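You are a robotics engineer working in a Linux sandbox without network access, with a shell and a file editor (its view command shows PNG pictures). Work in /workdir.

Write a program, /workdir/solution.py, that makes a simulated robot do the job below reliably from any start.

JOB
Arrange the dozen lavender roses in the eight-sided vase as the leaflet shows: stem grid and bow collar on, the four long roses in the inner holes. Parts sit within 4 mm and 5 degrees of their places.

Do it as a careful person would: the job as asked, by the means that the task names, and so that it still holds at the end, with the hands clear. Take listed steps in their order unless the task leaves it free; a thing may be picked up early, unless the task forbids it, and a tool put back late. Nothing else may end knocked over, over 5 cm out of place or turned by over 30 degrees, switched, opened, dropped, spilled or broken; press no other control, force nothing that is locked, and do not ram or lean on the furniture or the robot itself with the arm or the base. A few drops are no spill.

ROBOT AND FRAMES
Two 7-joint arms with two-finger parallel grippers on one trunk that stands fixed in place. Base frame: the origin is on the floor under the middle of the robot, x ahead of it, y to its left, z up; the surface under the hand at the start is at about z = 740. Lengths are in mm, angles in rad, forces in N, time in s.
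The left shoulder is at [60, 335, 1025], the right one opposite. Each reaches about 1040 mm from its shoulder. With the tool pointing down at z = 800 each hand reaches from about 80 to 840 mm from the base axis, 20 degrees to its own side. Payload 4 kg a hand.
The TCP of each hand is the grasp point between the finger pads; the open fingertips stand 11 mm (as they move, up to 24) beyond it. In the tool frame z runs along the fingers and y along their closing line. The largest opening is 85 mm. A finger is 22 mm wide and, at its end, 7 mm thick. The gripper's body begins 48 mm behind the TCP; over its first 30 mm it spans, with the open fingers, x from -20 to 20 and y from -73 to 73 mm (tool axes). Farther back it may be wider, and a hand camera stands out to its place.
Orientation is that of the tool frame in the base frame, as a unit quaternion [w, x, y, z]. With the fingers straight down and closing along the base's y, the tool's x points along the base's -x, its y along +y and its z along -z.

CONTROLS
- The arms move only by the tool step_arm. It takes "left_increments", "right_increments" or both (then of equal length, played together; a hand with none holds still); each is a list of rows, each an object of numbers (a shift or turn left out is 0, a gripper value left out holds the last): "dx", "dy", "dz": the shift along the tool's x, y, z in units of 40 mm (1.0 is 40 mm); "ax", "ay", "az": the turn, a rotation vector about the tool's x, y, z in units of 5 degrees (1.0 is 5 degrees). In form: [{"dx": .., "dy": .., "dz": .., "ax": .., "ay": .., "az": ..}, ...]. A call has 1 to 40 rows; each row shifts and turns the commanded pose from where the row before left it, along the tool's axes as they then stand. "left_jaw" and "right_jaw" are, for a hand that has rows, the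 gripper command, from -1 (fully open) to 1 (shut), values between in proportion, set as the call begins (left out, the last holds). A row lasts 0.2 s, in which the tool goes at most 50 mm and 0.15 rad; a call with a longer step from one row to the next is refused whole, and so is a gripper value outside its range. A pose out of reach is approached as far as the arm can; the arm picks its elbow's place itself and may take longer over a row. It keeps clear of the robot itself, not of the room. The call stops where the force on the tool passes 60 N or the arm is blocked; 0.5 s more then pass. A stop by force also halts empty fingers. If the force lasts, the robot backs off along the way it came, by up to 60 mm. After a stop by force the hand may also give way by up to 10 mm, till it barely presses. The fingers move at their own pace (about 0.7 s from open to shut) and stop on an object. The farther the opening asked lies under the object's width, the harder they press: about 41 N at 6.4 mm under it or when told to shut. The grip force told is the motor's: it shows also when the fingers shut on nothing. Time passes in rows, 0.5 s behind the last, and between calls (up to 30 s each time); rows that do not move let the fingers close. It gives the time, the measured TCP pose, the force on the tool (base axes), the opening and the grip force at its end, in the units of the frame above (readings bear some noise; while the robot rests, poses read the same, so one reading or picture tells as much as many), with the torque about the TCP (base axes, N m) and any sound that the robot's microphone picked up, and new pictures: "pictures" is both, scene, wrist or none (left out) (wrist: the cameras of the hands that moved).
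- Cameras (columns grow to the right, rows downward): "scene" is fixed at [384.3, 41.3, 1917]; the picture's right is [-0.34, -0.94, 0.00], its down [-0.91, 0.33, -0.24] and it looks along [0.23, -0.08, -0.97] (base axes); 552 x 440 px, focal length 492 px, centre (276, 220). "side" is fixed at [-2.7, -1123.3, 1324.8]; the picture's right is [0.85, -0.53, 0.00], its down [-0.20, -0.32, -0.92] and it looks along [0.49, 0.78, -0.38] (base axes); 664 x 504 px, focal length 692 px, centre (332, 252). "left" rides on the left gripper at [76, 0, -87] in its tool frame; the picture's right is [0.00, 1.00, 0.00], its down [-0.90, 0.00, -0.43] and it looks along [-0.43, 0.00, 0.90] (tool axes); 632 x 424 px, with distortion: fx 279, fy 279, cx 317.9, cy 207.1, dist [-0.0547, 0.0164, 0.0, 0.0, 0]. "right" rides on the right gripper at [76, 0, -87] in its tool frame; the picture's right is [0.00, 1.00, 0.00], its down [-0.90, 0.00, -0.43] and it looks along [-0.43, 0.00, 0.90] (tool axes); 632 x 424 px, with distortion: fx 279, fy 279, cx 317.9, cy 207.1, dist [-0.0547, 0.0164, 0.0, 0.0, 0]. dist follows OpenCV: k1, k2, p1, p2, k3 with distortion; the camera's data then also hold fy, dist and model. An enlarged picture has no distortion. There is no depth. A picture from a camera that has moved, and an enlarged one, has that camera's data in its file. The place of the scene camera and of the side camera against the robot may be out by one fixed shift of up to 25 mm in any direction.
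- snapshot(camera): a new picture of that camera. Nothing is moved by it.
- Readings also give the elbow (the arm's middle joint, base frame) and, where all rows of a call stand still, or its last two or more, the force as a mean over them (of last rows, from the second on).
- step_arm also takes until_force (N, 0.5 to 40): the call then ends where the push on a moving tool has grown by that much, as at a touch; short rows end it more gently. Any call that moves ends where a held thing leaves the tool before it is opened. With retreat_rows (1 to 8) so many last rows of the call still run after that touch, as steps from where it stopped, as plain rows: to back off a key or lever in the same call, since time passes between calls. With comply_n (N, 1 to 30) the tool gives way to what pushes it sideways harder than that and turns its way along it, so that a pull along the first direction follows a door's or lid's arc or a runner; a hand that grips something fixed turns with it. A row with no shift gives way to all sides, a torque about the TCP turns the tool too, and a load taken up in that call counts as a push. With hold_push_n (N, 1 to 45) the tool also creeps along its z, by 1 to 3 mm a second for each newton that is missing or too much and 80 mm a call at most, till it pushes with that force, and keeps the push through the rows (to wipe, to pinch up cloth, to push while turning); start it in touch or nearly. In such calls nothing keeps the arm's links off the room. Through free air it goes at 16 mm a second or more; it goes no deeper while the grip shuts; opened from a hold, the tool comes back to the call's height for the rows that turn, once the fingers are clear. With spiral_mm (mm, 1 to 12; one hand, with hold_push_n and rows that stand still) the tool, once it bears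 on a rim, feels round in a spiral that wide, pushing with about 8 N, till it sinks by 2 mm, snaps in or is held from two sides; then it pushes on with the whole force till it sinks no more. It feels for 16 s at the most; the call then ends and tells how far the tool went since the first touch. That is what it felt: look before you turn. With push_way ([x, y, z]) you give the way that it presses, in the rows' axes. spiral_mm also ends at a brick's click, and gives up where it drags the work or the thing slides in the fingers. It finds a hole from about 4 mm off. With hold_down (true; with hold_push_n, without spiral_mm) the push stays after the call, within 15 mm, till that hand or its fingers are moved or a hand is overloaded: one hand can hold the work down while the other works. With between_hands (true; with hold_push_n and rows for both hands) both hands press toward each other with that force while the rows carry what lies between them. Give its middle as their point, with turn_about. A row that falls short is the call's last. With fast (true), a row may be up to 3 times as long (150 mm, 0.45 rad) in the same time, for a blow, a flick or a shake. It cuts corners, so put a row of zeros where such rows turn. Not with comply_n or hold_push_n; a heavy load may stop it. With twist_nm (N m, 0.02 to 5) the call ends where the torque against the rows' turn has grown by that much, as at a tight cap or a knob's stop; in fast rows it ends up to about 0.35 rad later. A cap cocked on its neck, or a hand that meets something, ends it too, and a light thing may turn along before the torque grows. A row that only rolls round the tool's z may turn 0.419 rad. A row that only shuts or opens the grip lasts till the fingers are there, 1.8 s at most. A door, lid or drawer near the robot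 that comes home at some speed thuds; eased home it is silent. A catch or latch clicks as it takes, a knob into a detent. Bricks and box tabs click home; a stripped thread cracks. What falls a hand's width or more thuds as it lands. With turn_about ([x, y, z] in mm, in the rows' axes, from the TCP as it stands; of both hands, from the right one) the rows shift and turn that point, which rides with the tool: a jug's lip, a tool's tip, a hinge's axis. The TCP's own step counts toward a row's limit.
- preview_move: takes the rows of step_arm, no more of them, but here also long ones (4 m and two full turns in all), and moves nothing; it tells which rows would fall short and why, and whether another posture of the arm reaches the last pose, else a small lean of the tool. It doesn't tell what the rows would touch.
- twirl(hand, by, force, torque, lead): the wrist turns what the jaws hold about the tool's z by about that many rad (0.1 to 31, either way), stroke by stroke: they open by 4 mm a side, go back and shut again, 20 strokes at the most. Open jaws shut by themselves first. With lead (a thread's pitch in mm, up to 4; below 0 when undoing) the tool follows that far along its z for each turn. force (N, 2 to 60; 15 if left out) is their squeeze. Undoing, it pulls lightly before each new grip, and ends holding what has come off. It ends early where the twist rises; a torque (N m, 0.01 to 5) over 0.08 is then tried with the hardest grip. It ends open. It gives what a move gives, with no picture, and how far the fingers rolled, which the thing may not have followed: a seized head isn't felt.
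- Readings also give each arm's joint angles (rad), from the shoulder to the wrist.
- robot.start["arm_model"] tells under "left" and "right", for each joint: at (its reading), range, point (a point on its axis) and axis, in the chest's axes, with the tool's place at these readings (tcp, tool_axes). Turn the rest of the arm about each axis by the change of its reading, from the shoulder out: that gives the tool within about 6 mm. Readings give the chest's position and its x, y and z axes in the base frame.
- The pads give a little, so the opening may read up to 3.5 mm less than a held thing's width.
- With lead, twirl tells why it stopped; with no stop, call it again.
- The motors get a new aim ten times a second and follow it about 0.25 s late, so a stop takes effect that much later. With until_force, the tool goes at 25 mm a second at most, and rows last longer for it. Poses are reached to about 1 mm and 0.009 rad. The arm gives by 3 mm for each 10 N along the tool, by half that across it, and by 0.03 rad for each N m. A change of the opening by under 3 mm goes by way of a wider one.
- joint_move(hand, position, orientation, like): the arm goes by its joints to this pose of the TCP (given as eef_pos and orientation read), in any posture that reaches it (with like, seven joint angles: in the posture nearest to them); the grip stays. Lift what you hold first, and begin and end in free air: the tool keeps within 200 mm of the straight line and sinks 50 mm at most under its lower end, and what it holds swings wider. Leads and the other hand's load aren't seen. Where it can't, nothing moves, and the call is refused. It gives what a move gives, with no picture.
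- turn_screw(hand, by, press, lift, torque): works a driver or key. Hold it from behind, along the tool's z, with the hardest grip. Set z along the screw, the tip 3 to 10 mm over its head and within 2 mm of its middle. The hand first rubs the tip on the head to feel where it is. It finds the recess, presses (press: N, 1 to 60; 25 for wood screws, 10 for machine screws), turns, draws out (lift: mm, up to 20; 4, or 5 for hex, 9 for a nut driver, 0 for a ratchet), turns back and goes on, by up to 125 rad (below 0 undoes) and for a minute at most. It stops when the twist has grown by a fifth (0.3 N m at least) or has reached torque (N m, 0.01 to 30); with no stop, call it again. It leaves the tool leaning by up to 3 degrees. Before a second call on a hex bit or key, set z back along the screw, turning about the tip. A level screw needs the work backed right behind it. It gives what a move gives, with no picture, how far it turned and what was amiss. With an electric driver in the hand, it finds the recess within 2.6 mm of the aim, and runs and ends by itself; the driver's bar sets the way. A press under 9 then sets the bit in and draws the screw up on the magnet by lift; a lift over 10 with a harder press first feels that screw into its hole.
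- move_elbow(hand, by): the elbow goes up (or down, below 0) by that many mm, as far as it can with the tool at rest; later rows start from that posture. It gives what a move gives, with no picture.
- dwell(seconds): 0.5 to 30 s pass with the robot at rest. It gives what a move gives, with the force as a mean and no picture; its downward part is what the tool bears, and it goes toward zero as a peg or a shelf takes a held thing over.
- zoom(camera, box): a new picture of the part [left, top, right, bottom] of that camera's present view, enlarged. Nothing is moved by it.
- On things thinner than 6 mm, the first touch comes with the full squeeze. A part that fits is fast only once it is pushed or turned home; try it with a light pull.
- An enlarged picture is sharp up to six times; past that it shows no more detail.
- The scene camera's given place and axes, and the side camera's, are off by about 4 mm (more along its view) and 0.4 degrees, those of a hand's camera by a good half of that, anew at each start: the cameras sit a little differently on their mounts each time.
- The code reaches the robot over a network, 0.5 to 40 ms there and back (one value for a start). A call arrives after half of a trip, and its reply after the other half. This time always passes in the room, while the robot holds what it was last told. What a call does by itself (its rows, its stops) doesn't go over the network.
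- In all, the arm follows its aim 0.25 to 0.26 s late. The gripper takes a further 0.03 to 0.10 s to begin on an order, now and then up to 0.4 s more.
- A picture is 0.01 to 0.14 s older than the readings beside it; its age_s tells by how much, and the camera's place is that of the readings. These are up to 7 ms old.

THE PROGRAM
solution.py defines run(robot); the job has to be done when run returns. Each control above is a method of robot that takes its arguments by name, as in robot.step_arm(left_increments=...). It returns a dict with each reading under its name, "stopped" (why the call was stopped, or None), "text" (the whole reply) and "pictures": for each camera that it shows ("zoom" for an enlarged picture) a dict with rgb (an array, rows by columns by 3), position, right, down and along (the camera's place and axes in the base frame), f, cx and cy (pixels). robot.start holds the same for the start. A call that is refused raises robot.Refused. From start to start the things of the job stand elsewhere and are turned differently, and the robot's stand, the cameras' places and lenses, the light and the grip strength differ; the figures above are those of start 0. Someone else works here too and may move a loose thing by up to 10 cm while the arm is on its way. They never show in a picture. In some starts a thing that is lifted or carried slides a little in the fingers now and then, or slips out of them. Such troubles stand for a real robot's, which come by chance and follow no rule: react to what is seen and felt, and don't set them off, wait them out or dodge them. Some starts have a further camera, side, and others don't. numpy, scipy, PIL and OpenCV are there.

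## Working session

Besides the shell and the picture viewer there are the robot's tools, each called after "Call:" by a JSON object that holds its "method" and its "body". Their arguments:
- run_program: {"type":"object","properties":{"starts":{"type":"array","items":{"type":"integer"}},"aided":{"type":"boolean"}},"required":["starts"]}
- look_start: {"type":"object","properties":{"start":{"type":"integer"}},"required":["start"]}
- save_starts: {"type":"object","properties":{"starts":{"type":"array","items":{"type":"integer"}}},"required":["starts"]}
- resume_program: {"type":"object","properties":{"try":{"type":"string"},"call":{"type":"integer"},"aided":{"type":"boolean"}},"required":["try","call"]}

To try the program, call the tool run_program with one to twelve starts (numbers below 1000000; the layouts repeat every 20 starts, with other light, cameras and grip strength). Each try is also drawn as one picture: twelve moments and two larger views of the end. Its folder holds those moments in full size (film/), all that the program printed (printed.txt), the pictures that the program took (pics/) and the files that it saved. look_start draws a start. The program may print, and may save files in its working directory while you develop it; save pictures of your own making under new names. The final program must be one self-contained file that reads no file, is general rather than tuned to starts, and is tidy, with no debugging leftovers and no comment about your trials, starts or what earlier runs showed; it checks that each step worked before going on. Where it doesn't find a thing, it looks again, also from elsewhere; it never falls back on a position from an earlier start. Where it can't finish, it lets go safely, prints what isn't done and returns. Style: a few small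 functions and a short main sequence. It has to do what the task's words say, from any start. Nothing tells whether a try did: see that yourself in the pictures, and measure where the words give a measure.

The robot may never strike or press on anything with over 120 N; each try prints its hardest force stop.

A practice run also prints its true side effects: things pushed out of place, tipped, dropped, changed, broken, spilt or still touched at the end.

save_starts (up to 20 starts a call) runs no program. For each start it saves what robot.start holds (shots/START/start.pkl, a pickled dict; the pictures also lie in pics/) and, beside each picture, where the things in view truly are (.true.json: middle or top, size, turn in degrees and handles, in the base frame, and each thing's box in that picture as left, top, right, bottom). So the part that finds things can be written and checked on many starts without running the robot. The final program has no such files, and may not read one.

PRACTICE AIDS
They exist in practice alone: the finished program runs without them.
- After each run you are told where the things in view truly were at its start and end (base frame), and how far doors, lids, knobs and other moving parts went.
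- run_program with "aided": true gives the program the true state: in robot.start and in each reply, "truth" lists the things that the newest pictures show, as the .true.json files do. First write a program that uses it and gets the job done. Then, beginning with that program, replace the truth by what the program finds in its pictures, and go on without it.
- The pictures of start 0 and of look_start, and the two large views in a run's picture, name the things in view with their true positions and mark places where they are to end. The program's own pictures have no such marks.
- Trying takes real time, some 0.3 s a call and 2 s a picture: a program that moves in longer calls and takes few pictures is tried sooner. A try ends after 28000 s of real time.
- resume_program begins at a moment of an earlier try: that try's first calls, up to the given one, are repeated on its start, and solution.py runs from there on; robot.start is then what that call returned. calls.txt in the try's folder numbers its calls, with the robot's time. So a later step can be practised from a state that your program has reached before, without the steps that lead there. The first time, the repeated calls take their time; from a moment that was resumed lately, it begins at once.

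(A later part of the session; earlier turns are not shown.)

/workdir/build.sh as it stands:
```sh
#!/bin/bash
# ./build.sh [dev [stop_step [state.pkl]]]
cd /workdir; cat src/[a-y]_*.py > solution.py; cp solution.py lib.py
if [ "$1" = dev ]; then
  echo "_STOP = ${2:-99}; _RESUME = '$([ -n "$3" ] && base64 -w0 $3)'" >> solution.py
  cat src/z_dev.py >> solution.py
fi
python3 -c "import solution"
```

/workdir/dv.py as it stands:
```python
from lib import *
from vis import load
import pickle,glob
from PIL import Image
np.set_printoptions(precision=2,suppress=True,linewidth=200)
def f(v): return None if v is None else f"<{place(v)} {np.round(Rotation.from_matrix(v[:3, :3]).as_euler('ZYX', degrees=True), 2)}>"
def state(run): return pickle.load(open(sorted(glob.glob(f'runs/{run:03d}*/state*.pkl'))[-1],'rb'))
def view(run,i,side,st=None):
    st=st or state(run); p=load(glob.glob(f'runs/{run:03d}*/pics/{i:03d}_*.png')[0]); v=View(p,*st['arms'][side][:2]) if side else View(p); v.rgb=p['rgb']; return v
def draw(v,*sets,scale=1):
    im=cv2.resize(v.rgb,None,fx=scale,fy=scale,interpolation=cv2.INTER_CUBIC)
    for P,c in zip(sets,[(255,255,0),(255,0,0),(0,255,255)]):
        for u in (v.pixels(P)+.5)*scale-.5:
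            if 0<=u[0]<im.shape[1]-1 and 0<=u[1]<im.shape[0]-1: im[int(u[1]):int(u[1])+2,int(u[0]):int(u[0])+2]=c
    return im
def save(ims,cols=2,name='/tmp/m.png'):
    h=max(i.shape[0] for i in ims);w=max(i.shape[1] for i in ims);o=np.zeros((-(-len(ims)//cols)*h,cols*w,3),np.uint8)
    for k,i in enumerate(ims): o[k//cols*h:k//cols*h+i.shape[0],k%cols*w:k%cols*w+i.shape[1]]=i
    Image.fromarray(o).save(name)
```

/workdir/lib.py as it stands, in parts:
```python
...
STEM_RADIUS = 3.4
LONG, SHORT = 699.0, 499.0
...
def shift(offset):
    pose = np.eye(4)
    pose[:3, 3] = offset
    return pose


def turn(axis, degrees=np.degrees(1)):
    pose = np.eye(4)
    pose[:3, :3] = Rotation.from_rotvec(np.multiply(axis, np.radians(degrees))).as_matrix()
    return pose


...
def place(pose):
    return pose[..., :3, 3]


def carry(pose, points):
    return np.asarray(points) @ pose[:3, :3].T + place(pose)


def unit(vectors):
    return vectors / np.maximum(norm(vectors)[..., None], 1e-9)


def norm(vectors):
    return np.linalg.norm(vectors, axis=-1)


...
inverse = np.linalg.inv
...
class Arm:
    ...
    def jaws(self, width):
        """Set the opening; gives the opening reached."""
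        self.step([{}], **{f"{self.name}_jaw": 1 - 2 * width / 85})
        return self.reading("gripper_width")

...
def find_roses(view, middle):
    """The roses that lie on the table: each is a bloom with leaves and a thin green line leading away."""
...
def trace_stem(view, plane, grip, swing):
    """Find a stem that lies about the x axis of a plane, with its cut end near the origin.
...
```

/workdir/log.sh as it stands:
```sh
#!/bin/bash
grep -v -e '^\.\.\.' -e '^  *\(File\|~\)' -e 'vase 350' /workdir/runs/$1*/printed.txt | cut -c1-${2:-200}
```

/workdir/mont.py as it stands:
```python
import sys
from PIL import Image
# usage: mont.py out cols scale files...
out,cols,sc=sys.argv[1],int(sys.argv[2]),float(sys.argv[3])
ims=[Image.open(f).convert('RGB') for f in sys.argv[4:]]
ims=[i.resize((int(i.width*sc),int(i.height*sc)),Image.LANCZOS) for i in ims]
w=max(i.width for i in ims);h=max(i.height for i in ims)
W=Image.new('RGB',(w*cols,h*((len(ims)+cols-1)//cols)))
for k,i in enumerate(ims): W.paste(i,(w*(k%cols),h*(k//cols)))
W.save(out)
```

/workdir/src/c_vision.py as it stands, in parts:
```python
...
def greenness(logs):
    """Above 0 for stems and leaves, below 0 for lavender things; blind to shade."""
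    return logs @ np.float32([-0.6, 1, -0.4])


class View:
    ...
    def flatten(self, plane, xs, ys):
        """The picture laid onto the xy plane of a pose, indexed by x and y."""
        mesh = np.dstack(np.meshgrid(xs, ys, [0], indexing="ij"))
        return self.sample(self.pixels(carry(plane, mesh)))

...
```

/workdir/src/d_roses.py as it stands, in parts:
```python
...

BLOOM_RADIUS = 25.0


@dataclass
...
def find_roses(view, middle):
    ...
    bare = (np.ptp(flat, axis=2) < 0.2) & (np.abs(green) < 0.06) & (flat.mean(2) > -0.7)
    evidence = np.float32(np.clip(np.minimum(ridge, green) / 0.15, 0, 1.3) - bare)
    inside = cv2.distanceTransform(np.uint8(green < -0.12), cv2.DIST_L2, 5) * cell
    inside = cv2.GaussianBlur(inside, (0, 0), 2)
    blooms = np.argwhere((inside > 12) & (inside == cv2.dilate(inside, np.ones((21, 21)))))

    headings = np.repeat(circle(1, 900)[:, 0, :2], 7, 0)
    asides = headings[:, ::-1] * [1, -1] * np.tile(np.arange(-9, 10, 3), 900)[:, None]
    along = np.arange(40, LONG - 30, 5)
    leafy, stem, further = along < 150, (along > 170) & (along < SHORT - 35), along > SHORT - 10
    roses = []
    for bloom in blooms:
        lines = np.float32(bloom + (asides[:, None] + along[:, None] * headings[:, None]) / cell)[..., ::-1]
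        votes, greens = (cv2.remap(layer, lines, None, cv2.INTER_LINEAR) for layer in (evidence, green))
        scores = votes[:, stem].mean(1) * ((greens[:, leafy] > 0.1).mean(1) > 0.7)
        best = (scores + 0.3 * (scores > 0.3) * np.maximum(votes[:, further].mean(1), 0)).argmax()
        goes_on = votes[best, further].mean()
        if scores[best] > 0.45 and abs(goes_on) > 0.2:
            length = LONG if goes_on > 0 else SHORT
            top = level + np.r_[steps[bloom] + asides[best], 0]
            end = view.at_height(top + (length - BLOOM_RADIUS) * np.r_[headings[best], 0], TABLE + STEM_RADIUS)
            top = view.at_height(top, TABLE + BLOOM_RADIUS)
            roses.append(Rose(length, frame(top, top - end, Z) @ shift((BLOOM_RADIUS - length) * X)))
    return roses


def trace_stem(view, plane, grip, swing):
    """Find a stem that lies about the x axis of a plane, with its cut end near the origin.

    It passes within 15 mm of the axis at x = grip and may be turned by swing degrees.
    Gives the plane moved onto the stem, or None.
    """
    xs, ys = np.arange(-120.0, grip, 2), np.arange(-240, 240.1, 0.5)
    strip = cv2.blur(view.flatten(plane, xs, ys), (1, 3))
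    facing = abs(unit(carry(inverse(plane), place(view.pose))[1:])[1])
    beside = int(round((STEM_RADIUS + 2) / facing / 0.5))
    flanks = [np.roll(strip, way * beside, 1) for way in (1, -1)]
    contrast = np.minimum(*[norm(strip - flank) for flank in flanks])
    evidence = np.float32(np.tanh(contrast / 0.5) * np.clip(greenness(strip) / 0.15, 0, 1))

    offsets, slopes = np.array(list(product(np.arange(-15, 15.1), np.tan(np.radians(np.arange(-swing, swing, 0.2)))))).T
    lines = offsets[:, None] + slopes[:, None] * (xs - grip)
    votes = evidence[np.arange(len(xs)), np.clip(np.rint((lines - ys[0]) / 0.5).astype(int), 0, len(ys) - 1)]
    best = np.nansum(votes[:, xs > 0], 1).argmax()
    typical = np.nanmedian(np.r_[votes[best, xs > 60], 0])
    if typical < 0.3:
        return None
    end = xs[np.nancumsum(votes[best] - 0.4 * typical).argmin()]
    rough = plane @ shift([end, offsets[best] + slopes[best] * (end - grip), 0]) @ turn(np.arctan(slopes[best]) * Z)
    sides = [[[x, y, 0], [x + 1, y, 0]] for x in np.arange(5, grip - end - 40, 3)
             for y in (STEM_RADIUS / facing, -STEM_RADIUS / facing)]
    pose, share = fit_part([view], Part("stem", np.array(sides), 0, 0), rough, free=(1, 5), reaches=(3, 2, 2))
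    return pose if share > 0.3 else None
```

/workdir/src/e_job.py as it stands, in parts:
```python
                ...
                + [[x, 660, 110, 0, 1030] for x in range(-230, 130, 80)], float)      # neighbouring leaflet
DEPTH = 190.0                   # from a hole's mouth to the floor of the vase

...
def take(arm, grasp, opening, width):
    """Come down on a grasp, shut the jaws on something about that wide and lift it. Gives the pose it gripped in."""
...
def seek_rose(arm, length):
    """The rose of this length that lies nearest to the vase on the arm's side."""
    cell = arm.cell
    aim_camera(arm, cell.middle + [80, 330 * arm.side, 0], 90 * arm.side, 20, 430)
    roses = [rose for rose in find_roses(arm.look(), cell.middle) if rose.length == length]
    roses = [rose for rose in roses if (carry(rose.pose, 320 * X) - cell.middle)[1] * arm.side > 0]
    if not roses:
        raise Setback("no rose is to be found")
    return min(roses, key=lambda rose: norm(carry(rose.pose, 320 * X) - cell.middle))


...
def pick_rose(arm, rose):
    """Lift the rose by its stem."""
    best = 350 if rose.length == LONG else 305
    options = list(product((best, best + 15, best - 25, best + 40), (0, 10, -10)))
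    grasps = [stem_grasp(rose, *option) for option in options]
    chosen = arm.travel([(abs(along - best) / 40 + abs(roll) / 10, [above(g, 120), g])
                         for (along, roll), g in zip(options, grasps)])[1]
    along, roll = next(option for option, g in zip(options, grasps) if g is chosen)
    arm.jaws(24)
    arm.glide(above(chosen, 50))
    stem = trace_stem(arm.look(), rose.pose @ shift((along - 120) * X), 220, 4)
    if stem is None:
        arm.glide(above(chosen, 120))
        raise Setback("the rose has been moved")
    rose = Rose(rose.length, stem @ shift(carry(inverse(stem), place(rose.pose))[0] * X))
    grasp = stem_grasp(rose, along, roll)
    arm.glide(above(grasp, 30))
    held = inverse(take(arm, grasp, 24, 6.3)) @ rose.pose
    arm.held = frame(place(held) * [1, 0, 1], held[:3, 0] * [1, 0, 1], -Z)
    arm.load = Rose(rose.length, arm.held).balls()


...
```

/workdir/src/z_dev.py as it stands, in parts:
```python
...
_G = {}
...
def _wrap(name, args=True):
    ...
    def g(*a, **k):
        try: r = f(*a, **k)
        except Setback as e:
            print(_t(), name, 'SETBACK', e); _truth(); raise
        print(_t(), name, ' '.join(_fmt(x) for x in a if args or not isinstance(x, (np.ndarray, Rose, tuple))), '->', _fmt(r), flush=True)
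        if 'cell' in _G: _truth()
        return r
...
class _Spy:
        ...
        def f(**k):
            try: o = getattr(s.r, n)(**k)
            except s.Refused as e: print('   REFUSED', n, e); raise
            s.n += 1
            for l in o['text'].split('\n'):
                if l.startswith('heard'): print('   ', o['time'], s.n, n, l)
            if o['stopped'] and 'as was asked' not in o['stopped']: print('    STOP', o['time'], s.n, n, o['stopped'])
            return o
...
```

```bash
cd /workdir && ./log.sh 014; ls runs/014*
```

```text
      TRUE eight(450,40,840 y-68 t0) stem (450,39,938 y-68 t0) bow c(630,40,755 y90 t0) long (596,412,754 y180 t88) long (596,323,754 y180 t88) long (596,-243,754 y180 t88) long (596,-332,754 y180 t88
===== 118/77 step 2 fit_collar <[449.9  39.  945.8] [22.3 -0.1  0. ]>
118/79 match_part  bow collar 450 -> (0.21 <[627.2  40.2 770.4] [0. 0. 0.]>)
118/79 match_part  bow collar 450 -> (0.19 <[505.2 462.2 770.4] [0. 0. 0.]>)
125/83 match_part  bow collar 450 -> (0.46 <[621.2  40.2 770.4] [0. 0. 0.]>)
127/85 match_part  bow collar 60 -> (0.71 <[623.2  40.2 770.4] [0. 0. 0.]>)
      TRUE rose (864,26,873 y-90 t0)
127/85 turn_to_bow  -> <[623.2  40.2 770.4] [90.  0.  0.]>
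127/85 fit_part  bow collar -> (<[622.7  39.8 770.4] [90.  0.  0.]> 0.87)
136/90 fit_part  bow collar -> (<[623.1  39.4 771.1] [90.  0.  0.]> 0.75)
    139/91 glide touch False [632.5 112.1 779.3] left [ 0.2 -0.1 -0.1] F [ 0.7 -0.5 -0.3] w 26.9
143/94 take left 26.50 14.50 -> <[632.5 112.2 779.4] [  -7.5    0.  -179.8]>
      TRUE bow c(633,40,888 y93 t1)
154/99 fit_part  grid on the vase -> (<[449.4  39.  946.2] [22.3 -0.1  0. ]> 0.93)
      TRUE bow c(442,37,1056 y-65 t2)
154/99 check_vase right -> <[ 0.5  0.1 -0.4] [-0.  0. -0.]>
154/101 fit_part  bow collar -> (<[ 447.2   38.6 1069.8] [-65.6   0.4  -0.5]> 0.40)
154/101 fit_part  bow collar -> (<[ 447.2   38.7 1069.7] [-65.5   0.4  -0.6]> 0.38)
154/101 fit_part  bow collar -> (<[ 447.2   38.6 1069.8] [-65.5   0.4  -0.6]> 0.40)
154/101 fit_part  bow collar -> (<[ 447.2   38.7 1069.7] [-65.5   0.5  -0.6]> 0.38)
154/101 fit_part  bow collar -> (<[ 447.2   38.6 1069.8] [-65.6   0.4  -0.5]> 0.40)
154/101 fit_part  bow collar -> (<[ 447.2   38.7 1069.8] [-65.5   0.4  -0.6]> 0.39)
154/101 fit_part  bow collar -> (<[ 447.3   38.3 1070.5] [-64.5  -0.    0. ]> 0.36)
154/101 fit_part  bow collar -> (<[ 447.2   38.7 1069.8] [-65.5   0.4  -0.6]> 0.38)
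154/101 fit_part  bow collar -> (<[ 449.8   36.8 1069.9] [-67.9  -1.5   0.5]> 0.23)
154/101 fit_part  bow collar -> (<[ 452.4   38.5 1070.1] [-73.   -0.2   1.4]> 0.22)
154/101 fit_part  bow collar -> (<[ 447.2   38.7 1069.7] [-65.5   0.4  -0.5]> 0.39)
154/101 fit_part  bow collar -> (<[ 447.2   38.8 1069.4] [-65.5   0.8  -0.6]> 0.44)
154/101 fit_part  bow collar -> (<[ 451.4   37.5 1069.5] [-69.5  -1.3   0.9]> 0.20)
154/101 fit_part  bow collar -> (<[ 447.2   38.5 1074.3] [-69.6   2.8   2.8]> 0.32)
154/101 fit_part  bow collar -> (<[ 447.2   38.8 1069.3] [-65.5   0.9  -0.6]> 0.42)
154/101 fit_part  bow collar -> (<[ 447.1   39.9 1068.2] [-66.6   0.4   3.1]> 0.29)
154/101 fit_part  bow collar -> (<[ 452.8   38.8 1070. ] [-73.3   0.    1. ]> 0.23)
154/101 fit_part  bow collar -> (<[ 451.6   37.4 1069.6] [-69.7  -1.3   1. ]> 0.17)
154/101 fit_part  bow collar -> (<[ 452.    38.  1071.5] [-70.9   1.1  -4.9]> 0.21)
154/101 fit_part  bow collar -> (<[ 441.2   37.8 1068.7] [-66.5  -0.2   3.6]> 0.19)
154/101 fit_part  bow collar -> (<[ 447.7   39.6 1066.4] [-67.2  -0.5   2.1]> 0.30)
154/101 fit_part  bow collar -> (<[ 462.    39.2 1069.3] [-69.9   1.4  -2.1]> 0.19)
154/101 fit_part  bow collar -> (<[ 447.    38.9 1070.9] [-65.1   1.8   0.3]> 0.49)
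154/101 fit_part  bow collar -> (<[ 451.2   39.  1067. ] [-72.4   5.2  -4.2]> 0.21)
154/101 fit_part  bow collar -> (<[ 443.3   37.6 1076.5] [-64.8  -0.2  -6.8]> 0.16)
154/101 fit_part  bow collar -> (<[ 447.    38.9 1070.9] [-63.7   1.8   0.3]> 0.42)
154/101 fit_part  bow collar -> (<[ 447.2   38.5 1069.6] [-65.7   0.1  -0.8]> 0.35)
154/101 fit_part  bow collar -> (<[ 446.9   39.6 1082.8] [-70.4   5.7   2. ]> 0.18)
154/101 fit_part  bow collar -> (<[ 444.4   39.  1069.7] [-70.4   1.1  -2.7]> 0.16)
154/101 fit_part  bow collar -> (<[ 447.1   38.8 1069.5] [-73.    0.7  -0.9]> 0.37)
154/101 part_in_hand left bow collar -> <[ 2.6 73.3  6.1] [ -99.8   -2.2 -179.6]>
    162/103 glide touch True [469.6 -31.7 969.6] left [ 1.3 -0.   4.5] F [-0.1 -0.3  0.8] w 13.7
170/109 match_part  bow collar 60 -> (0.66 <[451.9  39.  948.3] [0. 0. 0.]>)
      TRUE bow c(446,37,933 y-67 t0)
170/109 turn_to_bow  -> <[451.9  39.  948.3] [-67.   0.   0.]>
170/109 fit_part  bow collar -> (<[452.2  39.2 947.4] [-66.9   0.    0. ]> 0.77)
===== 170/109 step 3 plant_next <[449.9  39.  945.8] [22.3 -0.1  0. ]>
173/111 seek_rose left 699.00 -> Rose699<[931.3 324.  743.5] [-179.9   -1.8    0. ]>
186/118 pick_rose SETBACK the rose has been moved
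186/118 !!!!! SETBACK the rose has been moved
193/122 seek_rose left 699.00 -> Rose699<[931.3 324.  743.5] [-179.9   -1.8    0. ]>
204/129 pick_rose SETBACK the rose has been moved
204/129 !!!!! SETBACK the rose has been moved
210/133 seek_rose left 699.00 -> Rose699<[931.3 324.  743.5] [-179.9   -1.8    0. ]>
220/140 pick_rose SETBACK the rose has been moved
220/140 !!!!! SETBACK the rose has been moved
GAVE UP the rose has been moved
mounts [('left', array([-0.8, -1.4, -1. ]), '<[2.2 0.  3.7] [0.1 0.  0.3]>'), ('right', array([ 0. ,  0. , -0.6]), '<[1.3 1.1 0.3] [-0.  -0.1 -0.1]>')] real 126 cpu 8
END eight(450,40,840 y-68 t0) stem (450,39,938 y-68 t0) bow c(446,37,933 y-67 t0) long (596,412,754 y180 t88) long (596,323,754 y180 t88) long (596,-243,754 y180 t88) long (596,-332,754 y180 t88) shor
calls.txt
film
film.png
pics
printed.txt
solution.py
state02_77.pkl
state03_109.pkl
```

```bash
cd /workdir && python3 - <<'E'
p='/workdir/src/z_dev.py';s=open(p).read()
s=s.replace("        try: r = f(*a, **k)\n        except Setback as e:\n","        if _G.get('quiet'): return f(*a, **k)\n        try:\n            _G['quiet'] = name == 'part_in_hand'; r = f(*a, **k); _G['quiet'] = False\n        except Setback as e:\n            _G['quiet'] = False\n")
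open(p,'w').write(s)
E
ls runs/014*/pics/*.png | xargs -n1 basename | tr '\n' ' '; python3 mont.py /tmp/m.png 2 1 $(ls runs/014*/pics/*.png | grep -v -e scene -e side | tail -7 | head -4)
```

```text
094_zoom.png 095_scene.png 096_right.png 097_left.png 098_side.png 099_left.png 100_scene.png 105_left.png 107_zoom.png 113_left.png 124_zoom.png 125_left.png 126_zoom.png 136_zoom.png 138_left.png 145_left.png 151_left.png 158_left.png 163_left.png 170_left.png 172_side.png 173_scene.png 
```

View /tmp/m.png

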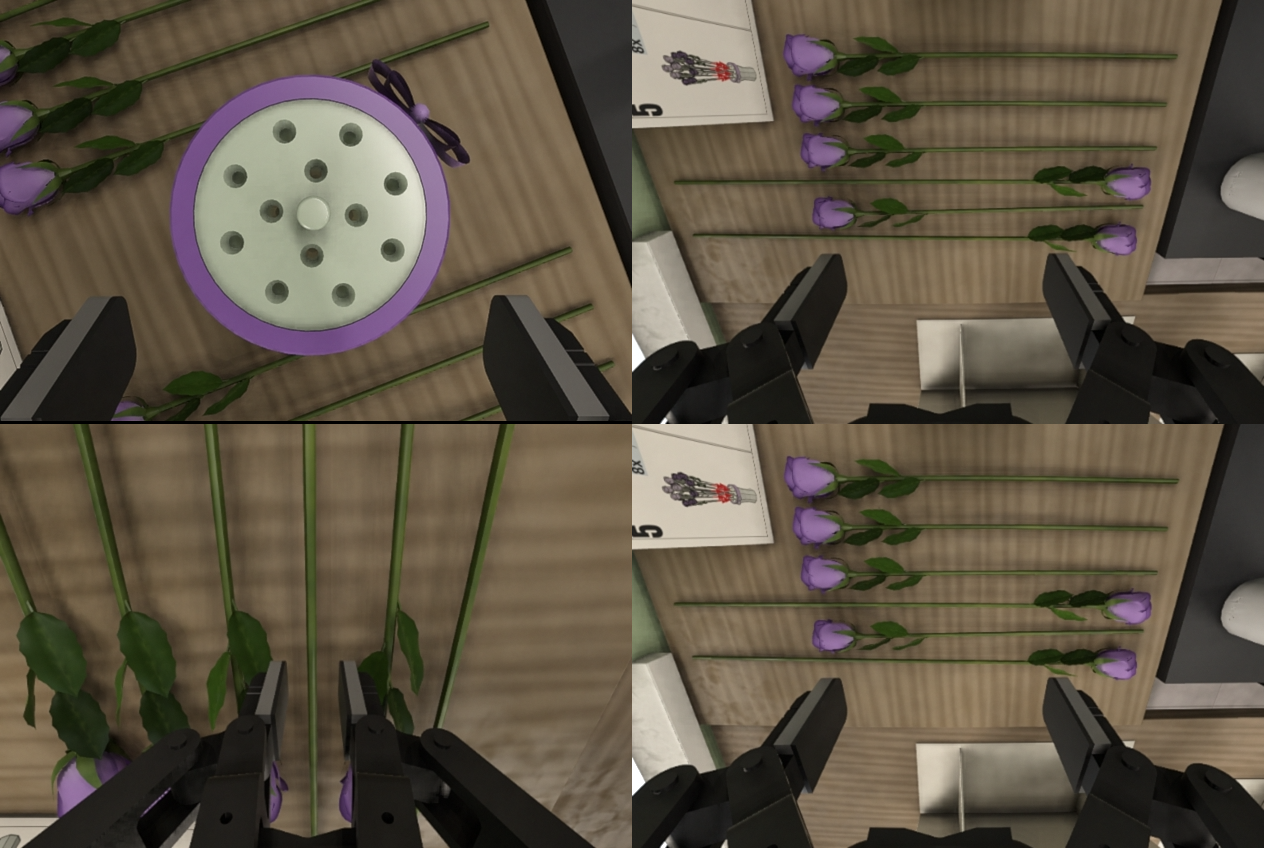

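```bash
cd /workdir && cat > t7.py <<'E'
from dv import *
v=view(14,145,1)
pose=shift([931.3,324,743.5])@turn(Z,-179.9)@turn(Y,-1.8)
print(np.c_[np.arange(-12,13),greenness(v.flatten(pose,[330],np.arange(-12,13.))[0]),v.flatten(pose,[330],np.arange(-12,13.))[0]])
v=view(14,138,1)
print(np.c_[np.arange(-8,9),greenness(v.flatten(pose,[100],np.arange(-8,9.))[0]),v.flatten(pose,[100],np.arange(-8,9.))[0]])
for r in find_roses(v,np.array([450,40,740.])): print(r.length,f(r.pose),f(trace_stem(v,r.pose,300,2)))
E
python3 t7.py
```

```text
[[-12.    -0.02  -0.16  -0.18  -0.16]
 [-11.    -0.02  -0.18  -0.2   -0.18]
 [-10.    -0.01  -0.18  -0.2   -0.19]
 [ -9.    -0.02  -0.15  -0.17  -0.16]
 [ -8.    -0.02  -0.13  -0.15  -0.14]
 [ -7.    -0.02  -0.12  -0.14  -0.13]
 [ -6.    -0.02  -0.11  -0.14  -0.12]
 [ -5.    -0.03  -0.11  -0.14  -0.11]
 [ -4.    -0.01  -0.13  -0.14  -0.13]
 [ -3.     0.06  -0.2   -0.14  -0.21]
 [ -2.     0.17  -0.29  -0.13  -0.3 ]
 [ -1.     0.18  -0.19   0.02  -0.11]
 [  0.     0.2   -0.23  -0.01  -0.17]
 [  1.     0.26  -0.41  -0.16  -0.44]
 [  2.     0.28  -0.57  -0.33  -0.68]
 [  3.     0.16  -0.48  -0.36  -0.58]
 [  4.     0.03  -0.18  -0.15  -0.18]
 [  5.    -0.01  -0.1   -0.11  -0.1 ]
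 [  6.    -0.01  -0.11  -0.12  -0.11]
 [  7.    -0.01  -0.13  -0.15  -0.14]
 [  8.    -0.02  -0.15  -0.18  -0.17]
 [  9.    -0.02  -0.15  -0.17  -0.15]
 [ 10.    -0.02  -0.15  -0.17  -0.15]
 [ 11.    -0.02  -0.16  -0.18  -0.18]
 [ 12.    -0.01  -0.14  -0.16  -0.16]]
[[-8.    0.    0.07  0.07  0.08]
 [-7.    0.01  0.04  0.05  0.05]
 [-6.    0.02  0.    0.03  0.01]
 [-5.    0.04 -0.03  0.01 -0.02]
 [-4.    0.06 -0.08 -0.02 -0.07]
 [-3.    0.09 -0.13 -0.04 -0.13]
 [-2.    0.13 -0.19 -0.06 -0.19]
 [-1.    0.16 -0.28 -0.12 -0.31]
 [ 0.    0.2  -0.38 -0.21 -0.45]
 [ 1.    0.22 -0.49 -0.32 -0.61]
 [ 2.    0.21 -0.52 -0.37 -0.66]
 [ 3.    0.16 -0.49 -0.38 -0.61]
 [ 4.    0.1  -0.36 -0.29 -0.43]
 [ 5.    0.05 -0.26 -0.22 -0.3 ]
 [ 6.    0.02 -0.19 -0.17 -0.2 ]
 [ 7.    0.01 -0.14 -0.14 -0.16]
 [ 8.    0.   -0.11 -0.11 -0.12]]
699.0 <[930.1  412.16 743.45] [-179.9    -1.83    0.  ]> <[948.08 416.84 742.87] [-179.77   -1.83   -0.  ]>
699.0 <[932.12 323.73 743.45] [-179.92   -1.83    0.  ]> None
```

```bash
cd /workdir && python3 - <<'E'
p='src/d_roses.py';s=open(p).read()
a=s.index("    xs, ys = np.arange(-120.0, grip, 2)")
s=s[:a]+'''    xs, ys = np.arange(-120.0, grip - 10, 2), np.arange(-240, 240.1, 0.5)
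    strip = cv2.blur(view.flatten(plane, xs, ys), (1, 3))
    green = greenness(strip)
    looks = np.dstack([strip.mean(2), 3 * green])
    facing = abs(unit(carry(inverse(plane), place(view.pose))[1:])[1])
    beside = int(round((STEM_RADIUS + 2.5) / facing / 0.5))
    contrast = np.minimum(*[norm(looks - np.roll(looks, way * beside, 1)) for way in (1, -1)])
    evidence = np.tanh(contrast / 0.4) * np.clip(green / 0.15, 0, 1)

    offsets, angles = np.array(list(product(np.arange(-15, 15.1), np.radians(np.arange(-swing, swing, 0.2))))).T
    lines = offsets[:, None] + np.tan(angles)[:, None] * (xs - grip)
    votes = evidence[np.arange(len(xs)), np.clip(np.rint((lines - ys[0]) / 0.5).astype(int), 0, len(ys) - 1)]
    best = np.nansum(votes[:, xs > 0], 1).argmax()
    typical = np.nanmedian(np.r_[votes[best, xs > 60], 0])
    if typical < 0.4:
        return None
    end = xs[np.nancumsum(votes[best] - 0.4 * typical).argmin()]
    line = lines[best]
    for _ in range(3):
        rows, columns = np.nonzero((np.abs(ys - line[:, None]) < 4) & (xs[:, None] > end) & (evidence > 0.1))
        slope, offset = np.polyfit(xs[rows], ys[columns], 1, w=evidence[rows, columns])
        line = offset + slope * xs
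    return plane @ shift([end, offset + slope * end, 0]) @ turn(np.arctan(slope) * Z)


'''
s=s.replace("BLOOM_RADIUS = 25.0\n","BLOOM_RADIUS = 25.0\nBLOOM_INSET = 10.0              # the bloom's widest place lies this far short of the rose's length\n")
s=s.replace('''    along = np.arange(40, LONG - 30, 5)
    leafy, stem, further = along < 150, (along > 170) & (along < SHORT - 35), along > SHORT - 10''','''    along = np.arange(50, SHORT + 28, 4)
    leafy, stem, further = along < 160, (along > 180) & (along < SHORT - 25), along > SHORT + 2''')
s=s.replace('''        best = (scores + 0.3 * (scores > 0.3) * np.maximum(votes[:, further].mean(1), 0)).argmax()''','''        best = scores.argmax()''')
s=s.replace("(length - BLOOM_RADIUS) * np.r_","(length - BLOOM_INSET) * np.r_").replace("shift((BLOOM_RADIUS - length) * X)","shift((BLOOM_INSET - length) * X)")
open(p,'w').write(s)
E
./build.sh; cat > t7.py <<'E'
from dv import *
v=view(14,145,1)
pose=shift([931.3,324,743.5])@turn(Z,-179.9)@turn(Y,-1.8)
print(f(trace_stem(v,pose@shift(230*X),220,4)))
v=view(14,138,1)
for r in find_roses(v,np.array([450,40,740.])): print(r.length,f(r.pose),f(trace_stem(v,r.pose,300,2)))
E
python3 t7.py; cat t3.py
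```

```text
None
699.0 <[945.1  411.95 743.46] [-179.92   -1.79    0.  ]> None
699.0 <[947.14 325.47 743.47] [-179.54   -1.79    0.  ]> None
499.0 <[217.71 156.42 743.5 ] [ 0.42 -2.52  0.  ]> None
499.0 <[217.7  217.89 743.5 ] [ 0.03 -2.52  0.  ]> None
499.0 <[217.7  277.92 743.49] [ 0.04 -2.52  0.  ]> None
499.0 <[217.77 366.23 743.49] [ 0.25 -2.52  0.  ]> None
import pickle,json,glob,time,sys
exec(''.join(open(f'src/{n}.py').read() for n in('a_head','b_arm','c_vision','d_roses')))
np.set_printoptions(precision=1,suppress=True,linewidth=170)
E=[]
for s in range(20):
    st=pickle.load(open(f'shots/{s}/start.pkl','rb'));th={tuple(t['centre']):t for f in glob.glob(f'shots/{s}/pics/*.true.json') for t in json.load(open(f))['things'] if 'lavender' in t['name']}
    o=f'{s:2}'
    for cam in ('scene','left','right'):
        rs=find_roses(View(st['pictures'][cam]),[550,40]);bad=[]
        for r in rs:
            c=carry(r.pose,r.length/2*X);t=th[min(th,key=lambda k:norm(c-k))];e=c-t['centre']
            if abs(t['size'][2]-r.length)>5 or norm(e)>(45 if cam=='scene' else 15) or abs(wrap(bearing(r.pose[:3,0])-t['yaw']))>2: bad.append((r.length,c,e))
            elif cam!='scene':E.append(np.r_[r.length,e,wrap(bearing(r.pose[:3,0])-t['yaw'])])
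        o+=f' {cam} {len(rs)} {bad or ""}'
    print(o)
E=np.array(E)
for L in(SHORT,LONG): print(E[E[:,0]==L].mean(0),E[E[:,0]==L].std(0))
```

```bash
cd /workdir && sed -i 's/strip = cv2.blur(view.flatten(plane, xs, ys), (1, 3))/strip = cv2.GaussianBlur(view.flatten(plane, xs, ys), (1, 3), 0)/; s/^BLOOM_INSET = 10.0/BLOOM_INSET = 13.0/' src/d_roses.py && ./build.sh && python3 t7.py && python3 t3.py
```

```text
<[789.37 323.05 747.96] [-179.98   -1.8     0.  ]>
699.0 <[942.1  411.99 743.46] [-179.92   -1.8     0.  ]> <[944.1  411.55 743.39] [-179.96   -1.8     0.  ]>
699.0 <[944.14 325.47 743.46] [-179.53   -1.8     0.  ]> <[946.16 323.14 743.4 ] [-179.94   -1.8     0.01]>
499.0 <[220.72 156.42 743.49] [ 0.42 -2.54 -0.  ]> <[224.7  157.59 743.67] [ 0.57 -2.54 -0.01]>
499.0 <[220.7  217.89 743.49] [ 0.03 -2.54  0.  ]> <[224.7  216.78 743.67] [ 0.21 -2.54 -0.01]>
499.0 <[220.7  277.94 743.49] [ 0.03 -2.54 -0.  ]> <[224.7  276.62 743.67] [ 0.22 -2.54 -0.01]>
499.0 <[220.77 366.3  743.49] [ 0.24 -2.54  0.  ]> <[224.77 365.99 743.67] [ 0.28 -2.54 -0.  ]>
 0 scene 5  left 5  right 6 
 1 scene 10  left 0  right 8 
 2 scene 7  left 0  right 0 
 3 scene 4  left 0  right 2 
 4 scene 6  left 7 [(499.0, array([ 551.6, -236.3,  754.2]), array([-22.4,   1.7,   0.2]))] right 6 
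 5 scene 3  left 0  right 0 
 6 scene 8  left 2  right 2 
 7 scene 7  left 3 [(499.0, array([502. , 323.6, 754.6]), array([ 28. , -44.4,   0.6])), (499.0, array([501.9, 415. , 754.6]), array([27.9, 47. ,  0.6])), (699.0, array([ 619.6, -246.7,  754.6]), array([23.6, -3.7,  0.6]))] right 0 
 8 scene 2  left 0  right 0 
 9 scene 8  left 8  right 2 
10 scene 4  left 4 [(499.0, array([553.5, 363.5, 754.7]), array([29.5, 45.5,  0.7]))] right 0 
11 scene 11  left 3  right 9 
12 scene 3  left 0  right 0 
13 scene 9  left 2  right 9 
14 scene 7  left 0  right 0 
15 scene 3  left 0  right 9 
16 scene 6  left 6  right 9 
17 scene 3  left 1  right 7 
18 scene 8  left 4  right 9 
19 scene 6  left 2  right 0 
[499.    3.5   0.5   0.3  -0. ] [0.  3.2 2.  0.  0.4]
[699.    8.8   0.6   0.6   0. ] [0.  2.3 3.1 0.  0.5]
```

```bash
cd /workdir && python3 - <<'E'
p='src/d_roses.py';s=open(p).read()
s=s.replace('''    along = np.arange(50, SHORT + 28, 4)
''','''    along = np.arange(50, LONG - 25, 4)
''')
s=s.replace('''        best = scores.argmax()
        goes_on = votes[best, further].mean()
        if scores[best] > 0.45 and abs(goes_on) > 0.2:
            length = LONG if goes_on > 0 else SHORT''','''        goes_on = (votes[:, further] > 0.3).mean(1)
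        best = (scores * (1 + 0.3 * goes_on)).argmax()
        ends_short = goes_on[best] < 0.2 and votes[best, further][:7].mean() < -0.3
        if scores[best] > 0.45 and (ends_short or goes_on[best] > 0.5):
            length = SHORT if ends_short else LONG''')
open(p,'w').write(s)
p='src/e_job.py';s=open(p).read()
s=s.replace("arm.jaws(24)","arm.jaws(19)").replace("take(arm, grasp, 24, 6.3)","take(arm, grasp, 19, 6.3)")
s=s.replace("best = 350 if","best = 375 if")
s=s.replace("[80, 330 * arm.side, 0], 90 * arm.side, 20, 430)","[80, 340 * arm.side, 0], 90 * arm.side, 20, 470)")
open(p,'w').write(s)
E
./build.sh dev 5 runs/014*/state03_109.pkl; python3 t7.py; python3 t3.py | grep array
```

```text
<[789.37 323.05 747.96] [-179.98   -1.8     0.  ]>
699.0 <[942.1  411.99 743.46] [-179.92   -1.8     0.  ]> <[944.1  411.55 743.39] [-179.96   -1.8     0.  ]>
699.0 <[944.14 325.47 743.46] [-179.53   -1.8     0.  ]> <[946.16 323.14 743.4 ] [-179.94   -1.8     0.01]>
499.0 <[220.72 156.42 743.49] [ 0.42 -2.54 -0.  ]> <[224.7  157.59 743.67] [ 0.57 -2.54 -0.01]>
499.0 <[220.7  217.89 743.49] [ 0.03 -2.54  0.  ]> <[224.7  216.78 743.67] [ 0.21 -2.54 -0.01]>
499.0 <[220.7  277.94 743.49] [ 0.03 -2.54 -0.  ]> <[224.7  276.62 743.67] [ 0.22 -2.54 -0.01]>
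499.0 <[220.77 366.3  743.49] [ 0.24 -2.54  0.  ]> <[224.77 365.99 743.67] [ 0.28 -2.54 -0.  ]>
 4 scene 6  left 7 [(499.0, array([ 551.6, -236.3,  754.2]), array([-22.4,   1.7,   0.2]))] right 6 
 7 scene 7  left 2 [(499.0, array([501.9, 415. , 754.6]), array([27.9, 47. ,  0.6]))] right 0 
10 scene 4  left 2 [(499.0, array([553.5, 363.5, 754.7]), array([29.5, 45.5,  0.7]))] right 0 
```

Call:
{"method": "resume_program", "body": {"try": "014_start5", "call": 109, "aided": true}}

```text
start 5: the program ran to its end; ended at 259 s after 57 calls; force stops 0; side effects: none; picture: runs/015_start5/film.png
truly, at the start (base frame, mm): eight-sided vase middle [450.0, 40.0, 840.0], turned -67.0 degrees; stem grid middle [292.0, 40.0, 774.0], turned -67.0 degrees; bow collar middle [630.0, 40.0, 755.0], turned 90.0 degrees; long lavender rose middle [596.0, 412.0, 754.0], turned 180.0 degrees; long lavender rose middle [596.0, 323.0, 754.0], turned 180.0 degrees; long lavender rose middle [596.0, -243.0, 754.0], turned 180.0 degrees; long lavender rose middle [596.0, -332.0, 754.0], turned 180.0 degrees; short lavender rose middle [474.0, 368.0, 754.0], turned 0.0 degrees; short lavender rose middle [474.0, 278.0, 754.0], turned 0.0 degrees; short lavender rose middle [474.0, 218.0, 754.0], turned 0.0 degrees; short lavender rose middle [474.0, 158.0, 754.0], turned 0.0 degrees; short lavender rose middle [474.0, -78.0, 754.0], turned 0.0 degrees; short lavender rose middle [474.0, -138.0, 754.0], turned 0.0 degrees; short lavender rose middle [474.0, -198.0, 754.0], turned 0.0 degrees; short lavender rose middle [474.0, -288.0, 754.0], turned 0.0 degrees
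truly, at the end (base frame, mm): eight-sided vase middle [450.0, 40.0, 840.0], turned -68.0 degrees; stem grid middle [450.0, 39.0, 938.0], turned -68.0 degrees; bow collar middle [446.0, 37.0, 933.0], turned -67.0 degrees; long lavender rose middle [465.0, 72.0, 1109.0], turned -105.0 degrees; long lavender rose middle [418.0, 52.0, 1109.0], turned -90.0 degrees; long lavender rose middle [596.0, -243.0, 754.0], turned 180.0 degrees; long lavender rose middle [596.0, -332.0, 754.0], turned 180.0 degrees; short lavender rose middle [474.0, 368.0, 754.0], turned 0.0 degrees; short lavender rose middle [474.0, 278.0, 754.0], turned 0.0 degrees; short lavender rose middle [474.0, 218.0, 754.0], turned 0.0 degrees; short lavender rose middle [474.0, 160.0, 754.0], turned 0.0 degrees; short lavender rose middle [474.0, -78.0, 754.0], turned 0.0 degrees; short lavender rose middle [474.0, -138.0, 754.0], turned 0.0 degrees; short lavender rose middle [474.0, -198.0, 754.0], turned 0.0 degrees; short lavender rose middle [474.0, -288.0, 754.0], turned 0.0 degrees
4,-78,754 y0 t87) short(474,-138,754 y0 t87) short(474,-198,754 y0 t87) short(474,-288,754 y0 t87)
.........................................................................................................................................................................................................................................................................................................................................................................................................................................................................................................................................................................................................................................................................................................................................................................................................................................................................................................................................................................................................................................................................................................................................................................................................................................................................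.......................................................................................................................................................................................................................................................................................................................................................................................................................................................................................................................................................................................................................................................................................................................................................................................................................................................................................................................................................................................................................................................................................................................................................................................................................
```

```bash
cd /workdir && ./log.sh 015; ls runs/015*;ls runs/015*/pics/*.png | xargs -n1 basename | tr '\n' ' '
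```

```text
      TRUE eight(450,40,840 y-68 t0) stem (450,39,938 y-68 t0) bow c(446,37,933 y-67 t0) long (596,412,754 y180 t88) long (596,323,754 y180 t88) long (596,-243,754 y180 t88) long (596,-332,754 y180 t8
===== 170/113 step 3 plant_next <[449.9  39.  945.8] [22.3 -0.1  0. ]>
172/115 seek_rose left 699.00 -> Rose699<[944.5 326.5 743.5] [-179.6   -1.8    0. ]>
    186/123 glide touch False [569.2 321.7 764.8] left [-0.9 -1.1 -1.7] F [-0.7  0.1 -1. ] w 19.0
190/126 take left 19 6.30 -> <[569.1 321.7 764.8] [-180.    -1.7  179.8]>
      TRUE long (596,324,886 y-179 t88) rose (864,26,873 y-90 t0)
190/126 pick_rose left -> None
197/129 fit_part  grid on the vase -> (<[449.5  38.9 946.4] [22.3 -0.1  0. ]> 0.95)
      TRUE long (406,217,1332 y-90 t4)
197/129 check_vase right -> <[ 0.5  0.1 -0.7] [-0.  0. -0.]>
197/130 rose_in_hand left -> <[-376.     0.     8.8] [  0.   -0.1 180. ]>
201/134 stem_shows  -> True
      TRUE long (408,57,1304 y-90 t3)
    204/135 glide touch False [ 407.4   65.7 1295.4] left [-0.1 -0.4 -0.1] F [-0.6 -0.4 -0.5] w 6.2
    211/136 glide touch True [ 416.2   62.2 1133.5] left [-2.2  0.9 27.3] F [-0.5 -0.2  0.7] w 6.2
214/138 insert_rose left 1 -> None
      TRUE long (418,52,1109 y-90 t4)
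===== 214/138 step 4 plant_next <[449.9  39.  945.8] [22.3 -0.1  0. ]>
219/141 seek_rose left 699.00 -> Rose699<[944.5 414.7 743.5] [-179.6   -1.8    0. ]>
    231/149 glide touch False [570.1 412.6 766.8] left [0.  1.  0.3] F [0.2 1.  0.4] w 18.7
235/152 take left 19 6.30 -> <[570.  412.5 766.8] [-179.7   -1.9 -179.9]>
      TRUE long (597,412,885 y-179 t88) ribbo(380,696,853 y-180 t0)
235/152 pick_rose left -> None
242/155 fit_part  grid on the vase -> (<[449.6  38.9 946.4] [22.3 -0.1  0. ]> 0.90)
      TRUE long (508,238,1331 y-105 t3)
242/155 check_vase right -> <[ 0.3  0.1 -0.6] [-0.  0. -0.]>
242/156 rose_in_hand left -> <[-375.1    0.     6.8] [  0.   -0.7 180. ]>
246/160 stem_shows  -> True
      TRUE long (468,81,1304 y-105 t3)
    249/161 glide touch False [ 470.2   93.1 1294.3] left [ 0.   0.8 -0.4] F [ 0.9  0.4 -0.8] w 5.8
    256/162 glide touch True [ 466.5   81.6 1132.4] left [ 0.9  0.6 27.6] F [-0.4  0.5  0.7] w 5.8
259/164 insert_rose left 0 -> None
      TRUE long (465,72,1109 y-105 t4)
mounts [('left', array([-0.8, -1.4, -1. ]), '<[2.2 0.  3.7] [0.1 0.  0.3]>'), ('right', array([ 0. ,  0. , -0.6]), '<[1.3 1.1 0.3] [-0.  -0.1 -0.1]>')] real 110 cpu 4
END eight(450,40,840 y-68 t0) stem (450,39,938 y-68 t0) bow c(446,37,933 y-67 t0) long (465,72,1109 y-105 t4) long (418,52,1109 y-90 t4) long (596,-243,754 y180 t88) long (596,-332,754 y180 t88) short
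calls.txt
film
film.png
pics
printed.txt
solution.py
state03_113.pkl
state04_138.pkl
137_zoom.png 138_scene.png 139_right.png 140_left.png 141_side.png 143_left.png 150_left.png 159_zoom.png 160_right.png 164_zoom.png 172_left.png 179_left.png 188_zoom.png 189_right.png 193_zoom.png 199_side.png 200_scene.png 
```

```bash
cd /workdir && python3 mont.py /tmp/m.png 2 1 runs/015*/pics/{188_zoom,189_right,193_zoom,199_side}.png
```

```text
(no output)
```

View /tmp/m.png

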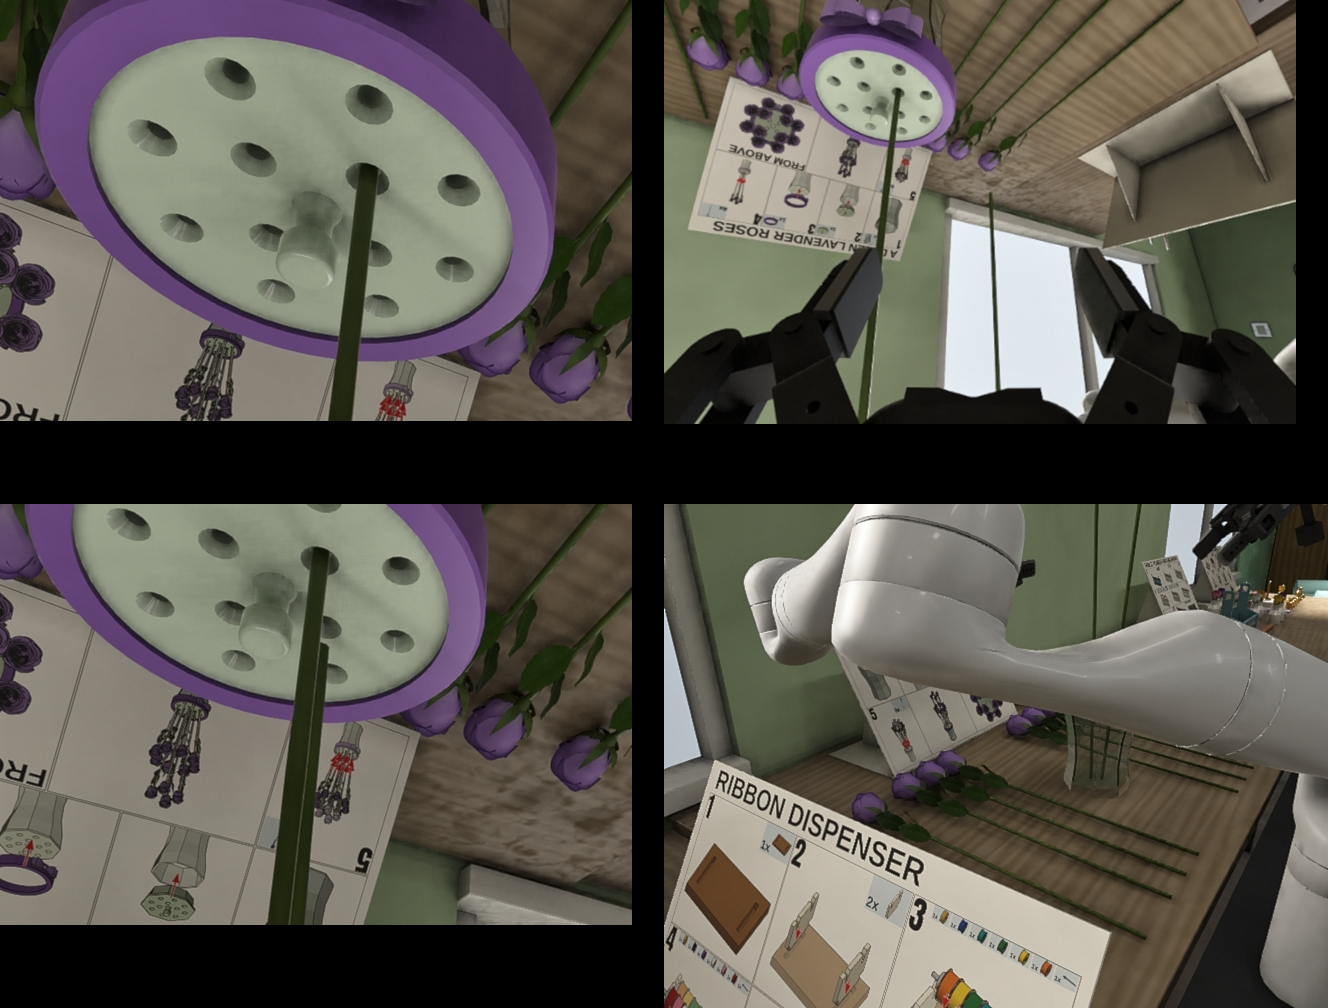

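```bash
cd /workdir && sed -i 's/^DEPTH = 190.0 /DEPTH = 187.0 /' src/e_job.py && ./build.sh dev 99 runs/015*/state04_138.pkl
```

```text
(no output)
```

Call:
{"method": "resume_program", "body": {"try": "015_start5", "call": 138, "aided": true}}

```text
start 5: the program ran to its end; ended at 431 s after 133 calls; force stops 0; side effects: none; picture: runs/016_start5/film.png
truly, at the start (base frame, mm): eight-sided vase middle [450.0, 40.0, 840.0], turned -67.0 degrees; stem grid middle [292.0, 40.0, 774.0], turned -67.0 degrees; bow collar middle [630.0, 40.0, 755.0], turned 90.0 degrees; long lavender rose middle [596.0, 412.0, 754.0], turned 180.0 degrees; long lavender rose middle [596.0, 323.0, 754.0], turned 180.0 degrees; long lavender rose middle [596.0, -243.0, 754.0], turned 180.0 degrees; long lavender rose middle [596.0, -332.0, 754.0], turned 180.0 degrees; short lavender rose middle [474.0, 368.0, 754.0], turned 0.0 degrees; short lavender rose middle [474.0, 278.0, 754.0], turned 0.0 degrees; short lavender rose middle [474.0, 218.0, 754.0], turned 0.0 degrees; short lavender rose middle [474.0, 158.0, 754.0], turned 0.0 degrees; short lavender rose middle [474.0, -78.0, 754.0], turned 0.0 degrees; short lavender rose middle [474.0, -138.0, 754.0], turned 0.0 degrees; short lavender rose middle [474.0, -198.0, 754.0], turned 0.0 degrees; short lavender rose middle [474.0, -288.0, 754.0], turned 0.0 degrees
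truly, at the end (base frame, mm): eight-sided vase middle [450.0, 40.0, 840.0], turned -68.0 degrees; stem grid middle [450.0, 39.0, 938.0], turned -68.0 degrees; bow collar middle [446.0, 37.0, 933.0], turned -67.0 degrees; long lavender rose middle [464.0, 71.0, 1109.0], turned -106.0 degrees; long lavender rose middle [417.0, 54.0, 1109.0], turned -90.0 degrees; long lavender rose middle [483.0, 23.0, 1109.0], turned 111.0 degrees; long lavender rose middle [436.0, 5.0, 1109.0], turned 90.0 degrees; short lavender rose middle [474.0, 368.0, 754.0], turned 0.0 degrees; short lavender rose middle [474.0, 278.0, 754.0], turned 0.0 degrees; short lavender rose middle [474.0, 218.0, 754.0], turned 0.0 degrees; short lavender rose middle [474.0, 160.0, 754.0], turned 0.0 degrees; short lavender rose middle [481.0, -91.0, 754.0], turned -88.0 degrees; short lavender rose middle [474.0, -142.0, 754.0], turned -1.0 degrees; short lavender rose middle [474.0, -198.0, 754.0], turned 0.0 degrees; short lavender rose middle [474.0, -288.0, 754.0], turned 0.0 degrees; rose vase leaflet middle [864.0, 26.0, 873.0], turned -90.0 degrees
,-142,754 y-1 t87) short(474,-198,754 y0 t87) short(474,-288,754 y0 t87) rose (864,26,873 y-90 t0)
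................................................................................................................................................................................................................................................................................................................................................................................................................................................................................................................................................................................................................................................................................................................................................................................................................................................................................................................................................................................................................................................................................................................................................................................................................................................................................................................................................................................................................................................................................................................................................................................................................................................................................................................................................................................................................................................................................................................................................................................................................................................................................................................................................................................................................................................................................................................................................................................................................................................................................................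
```

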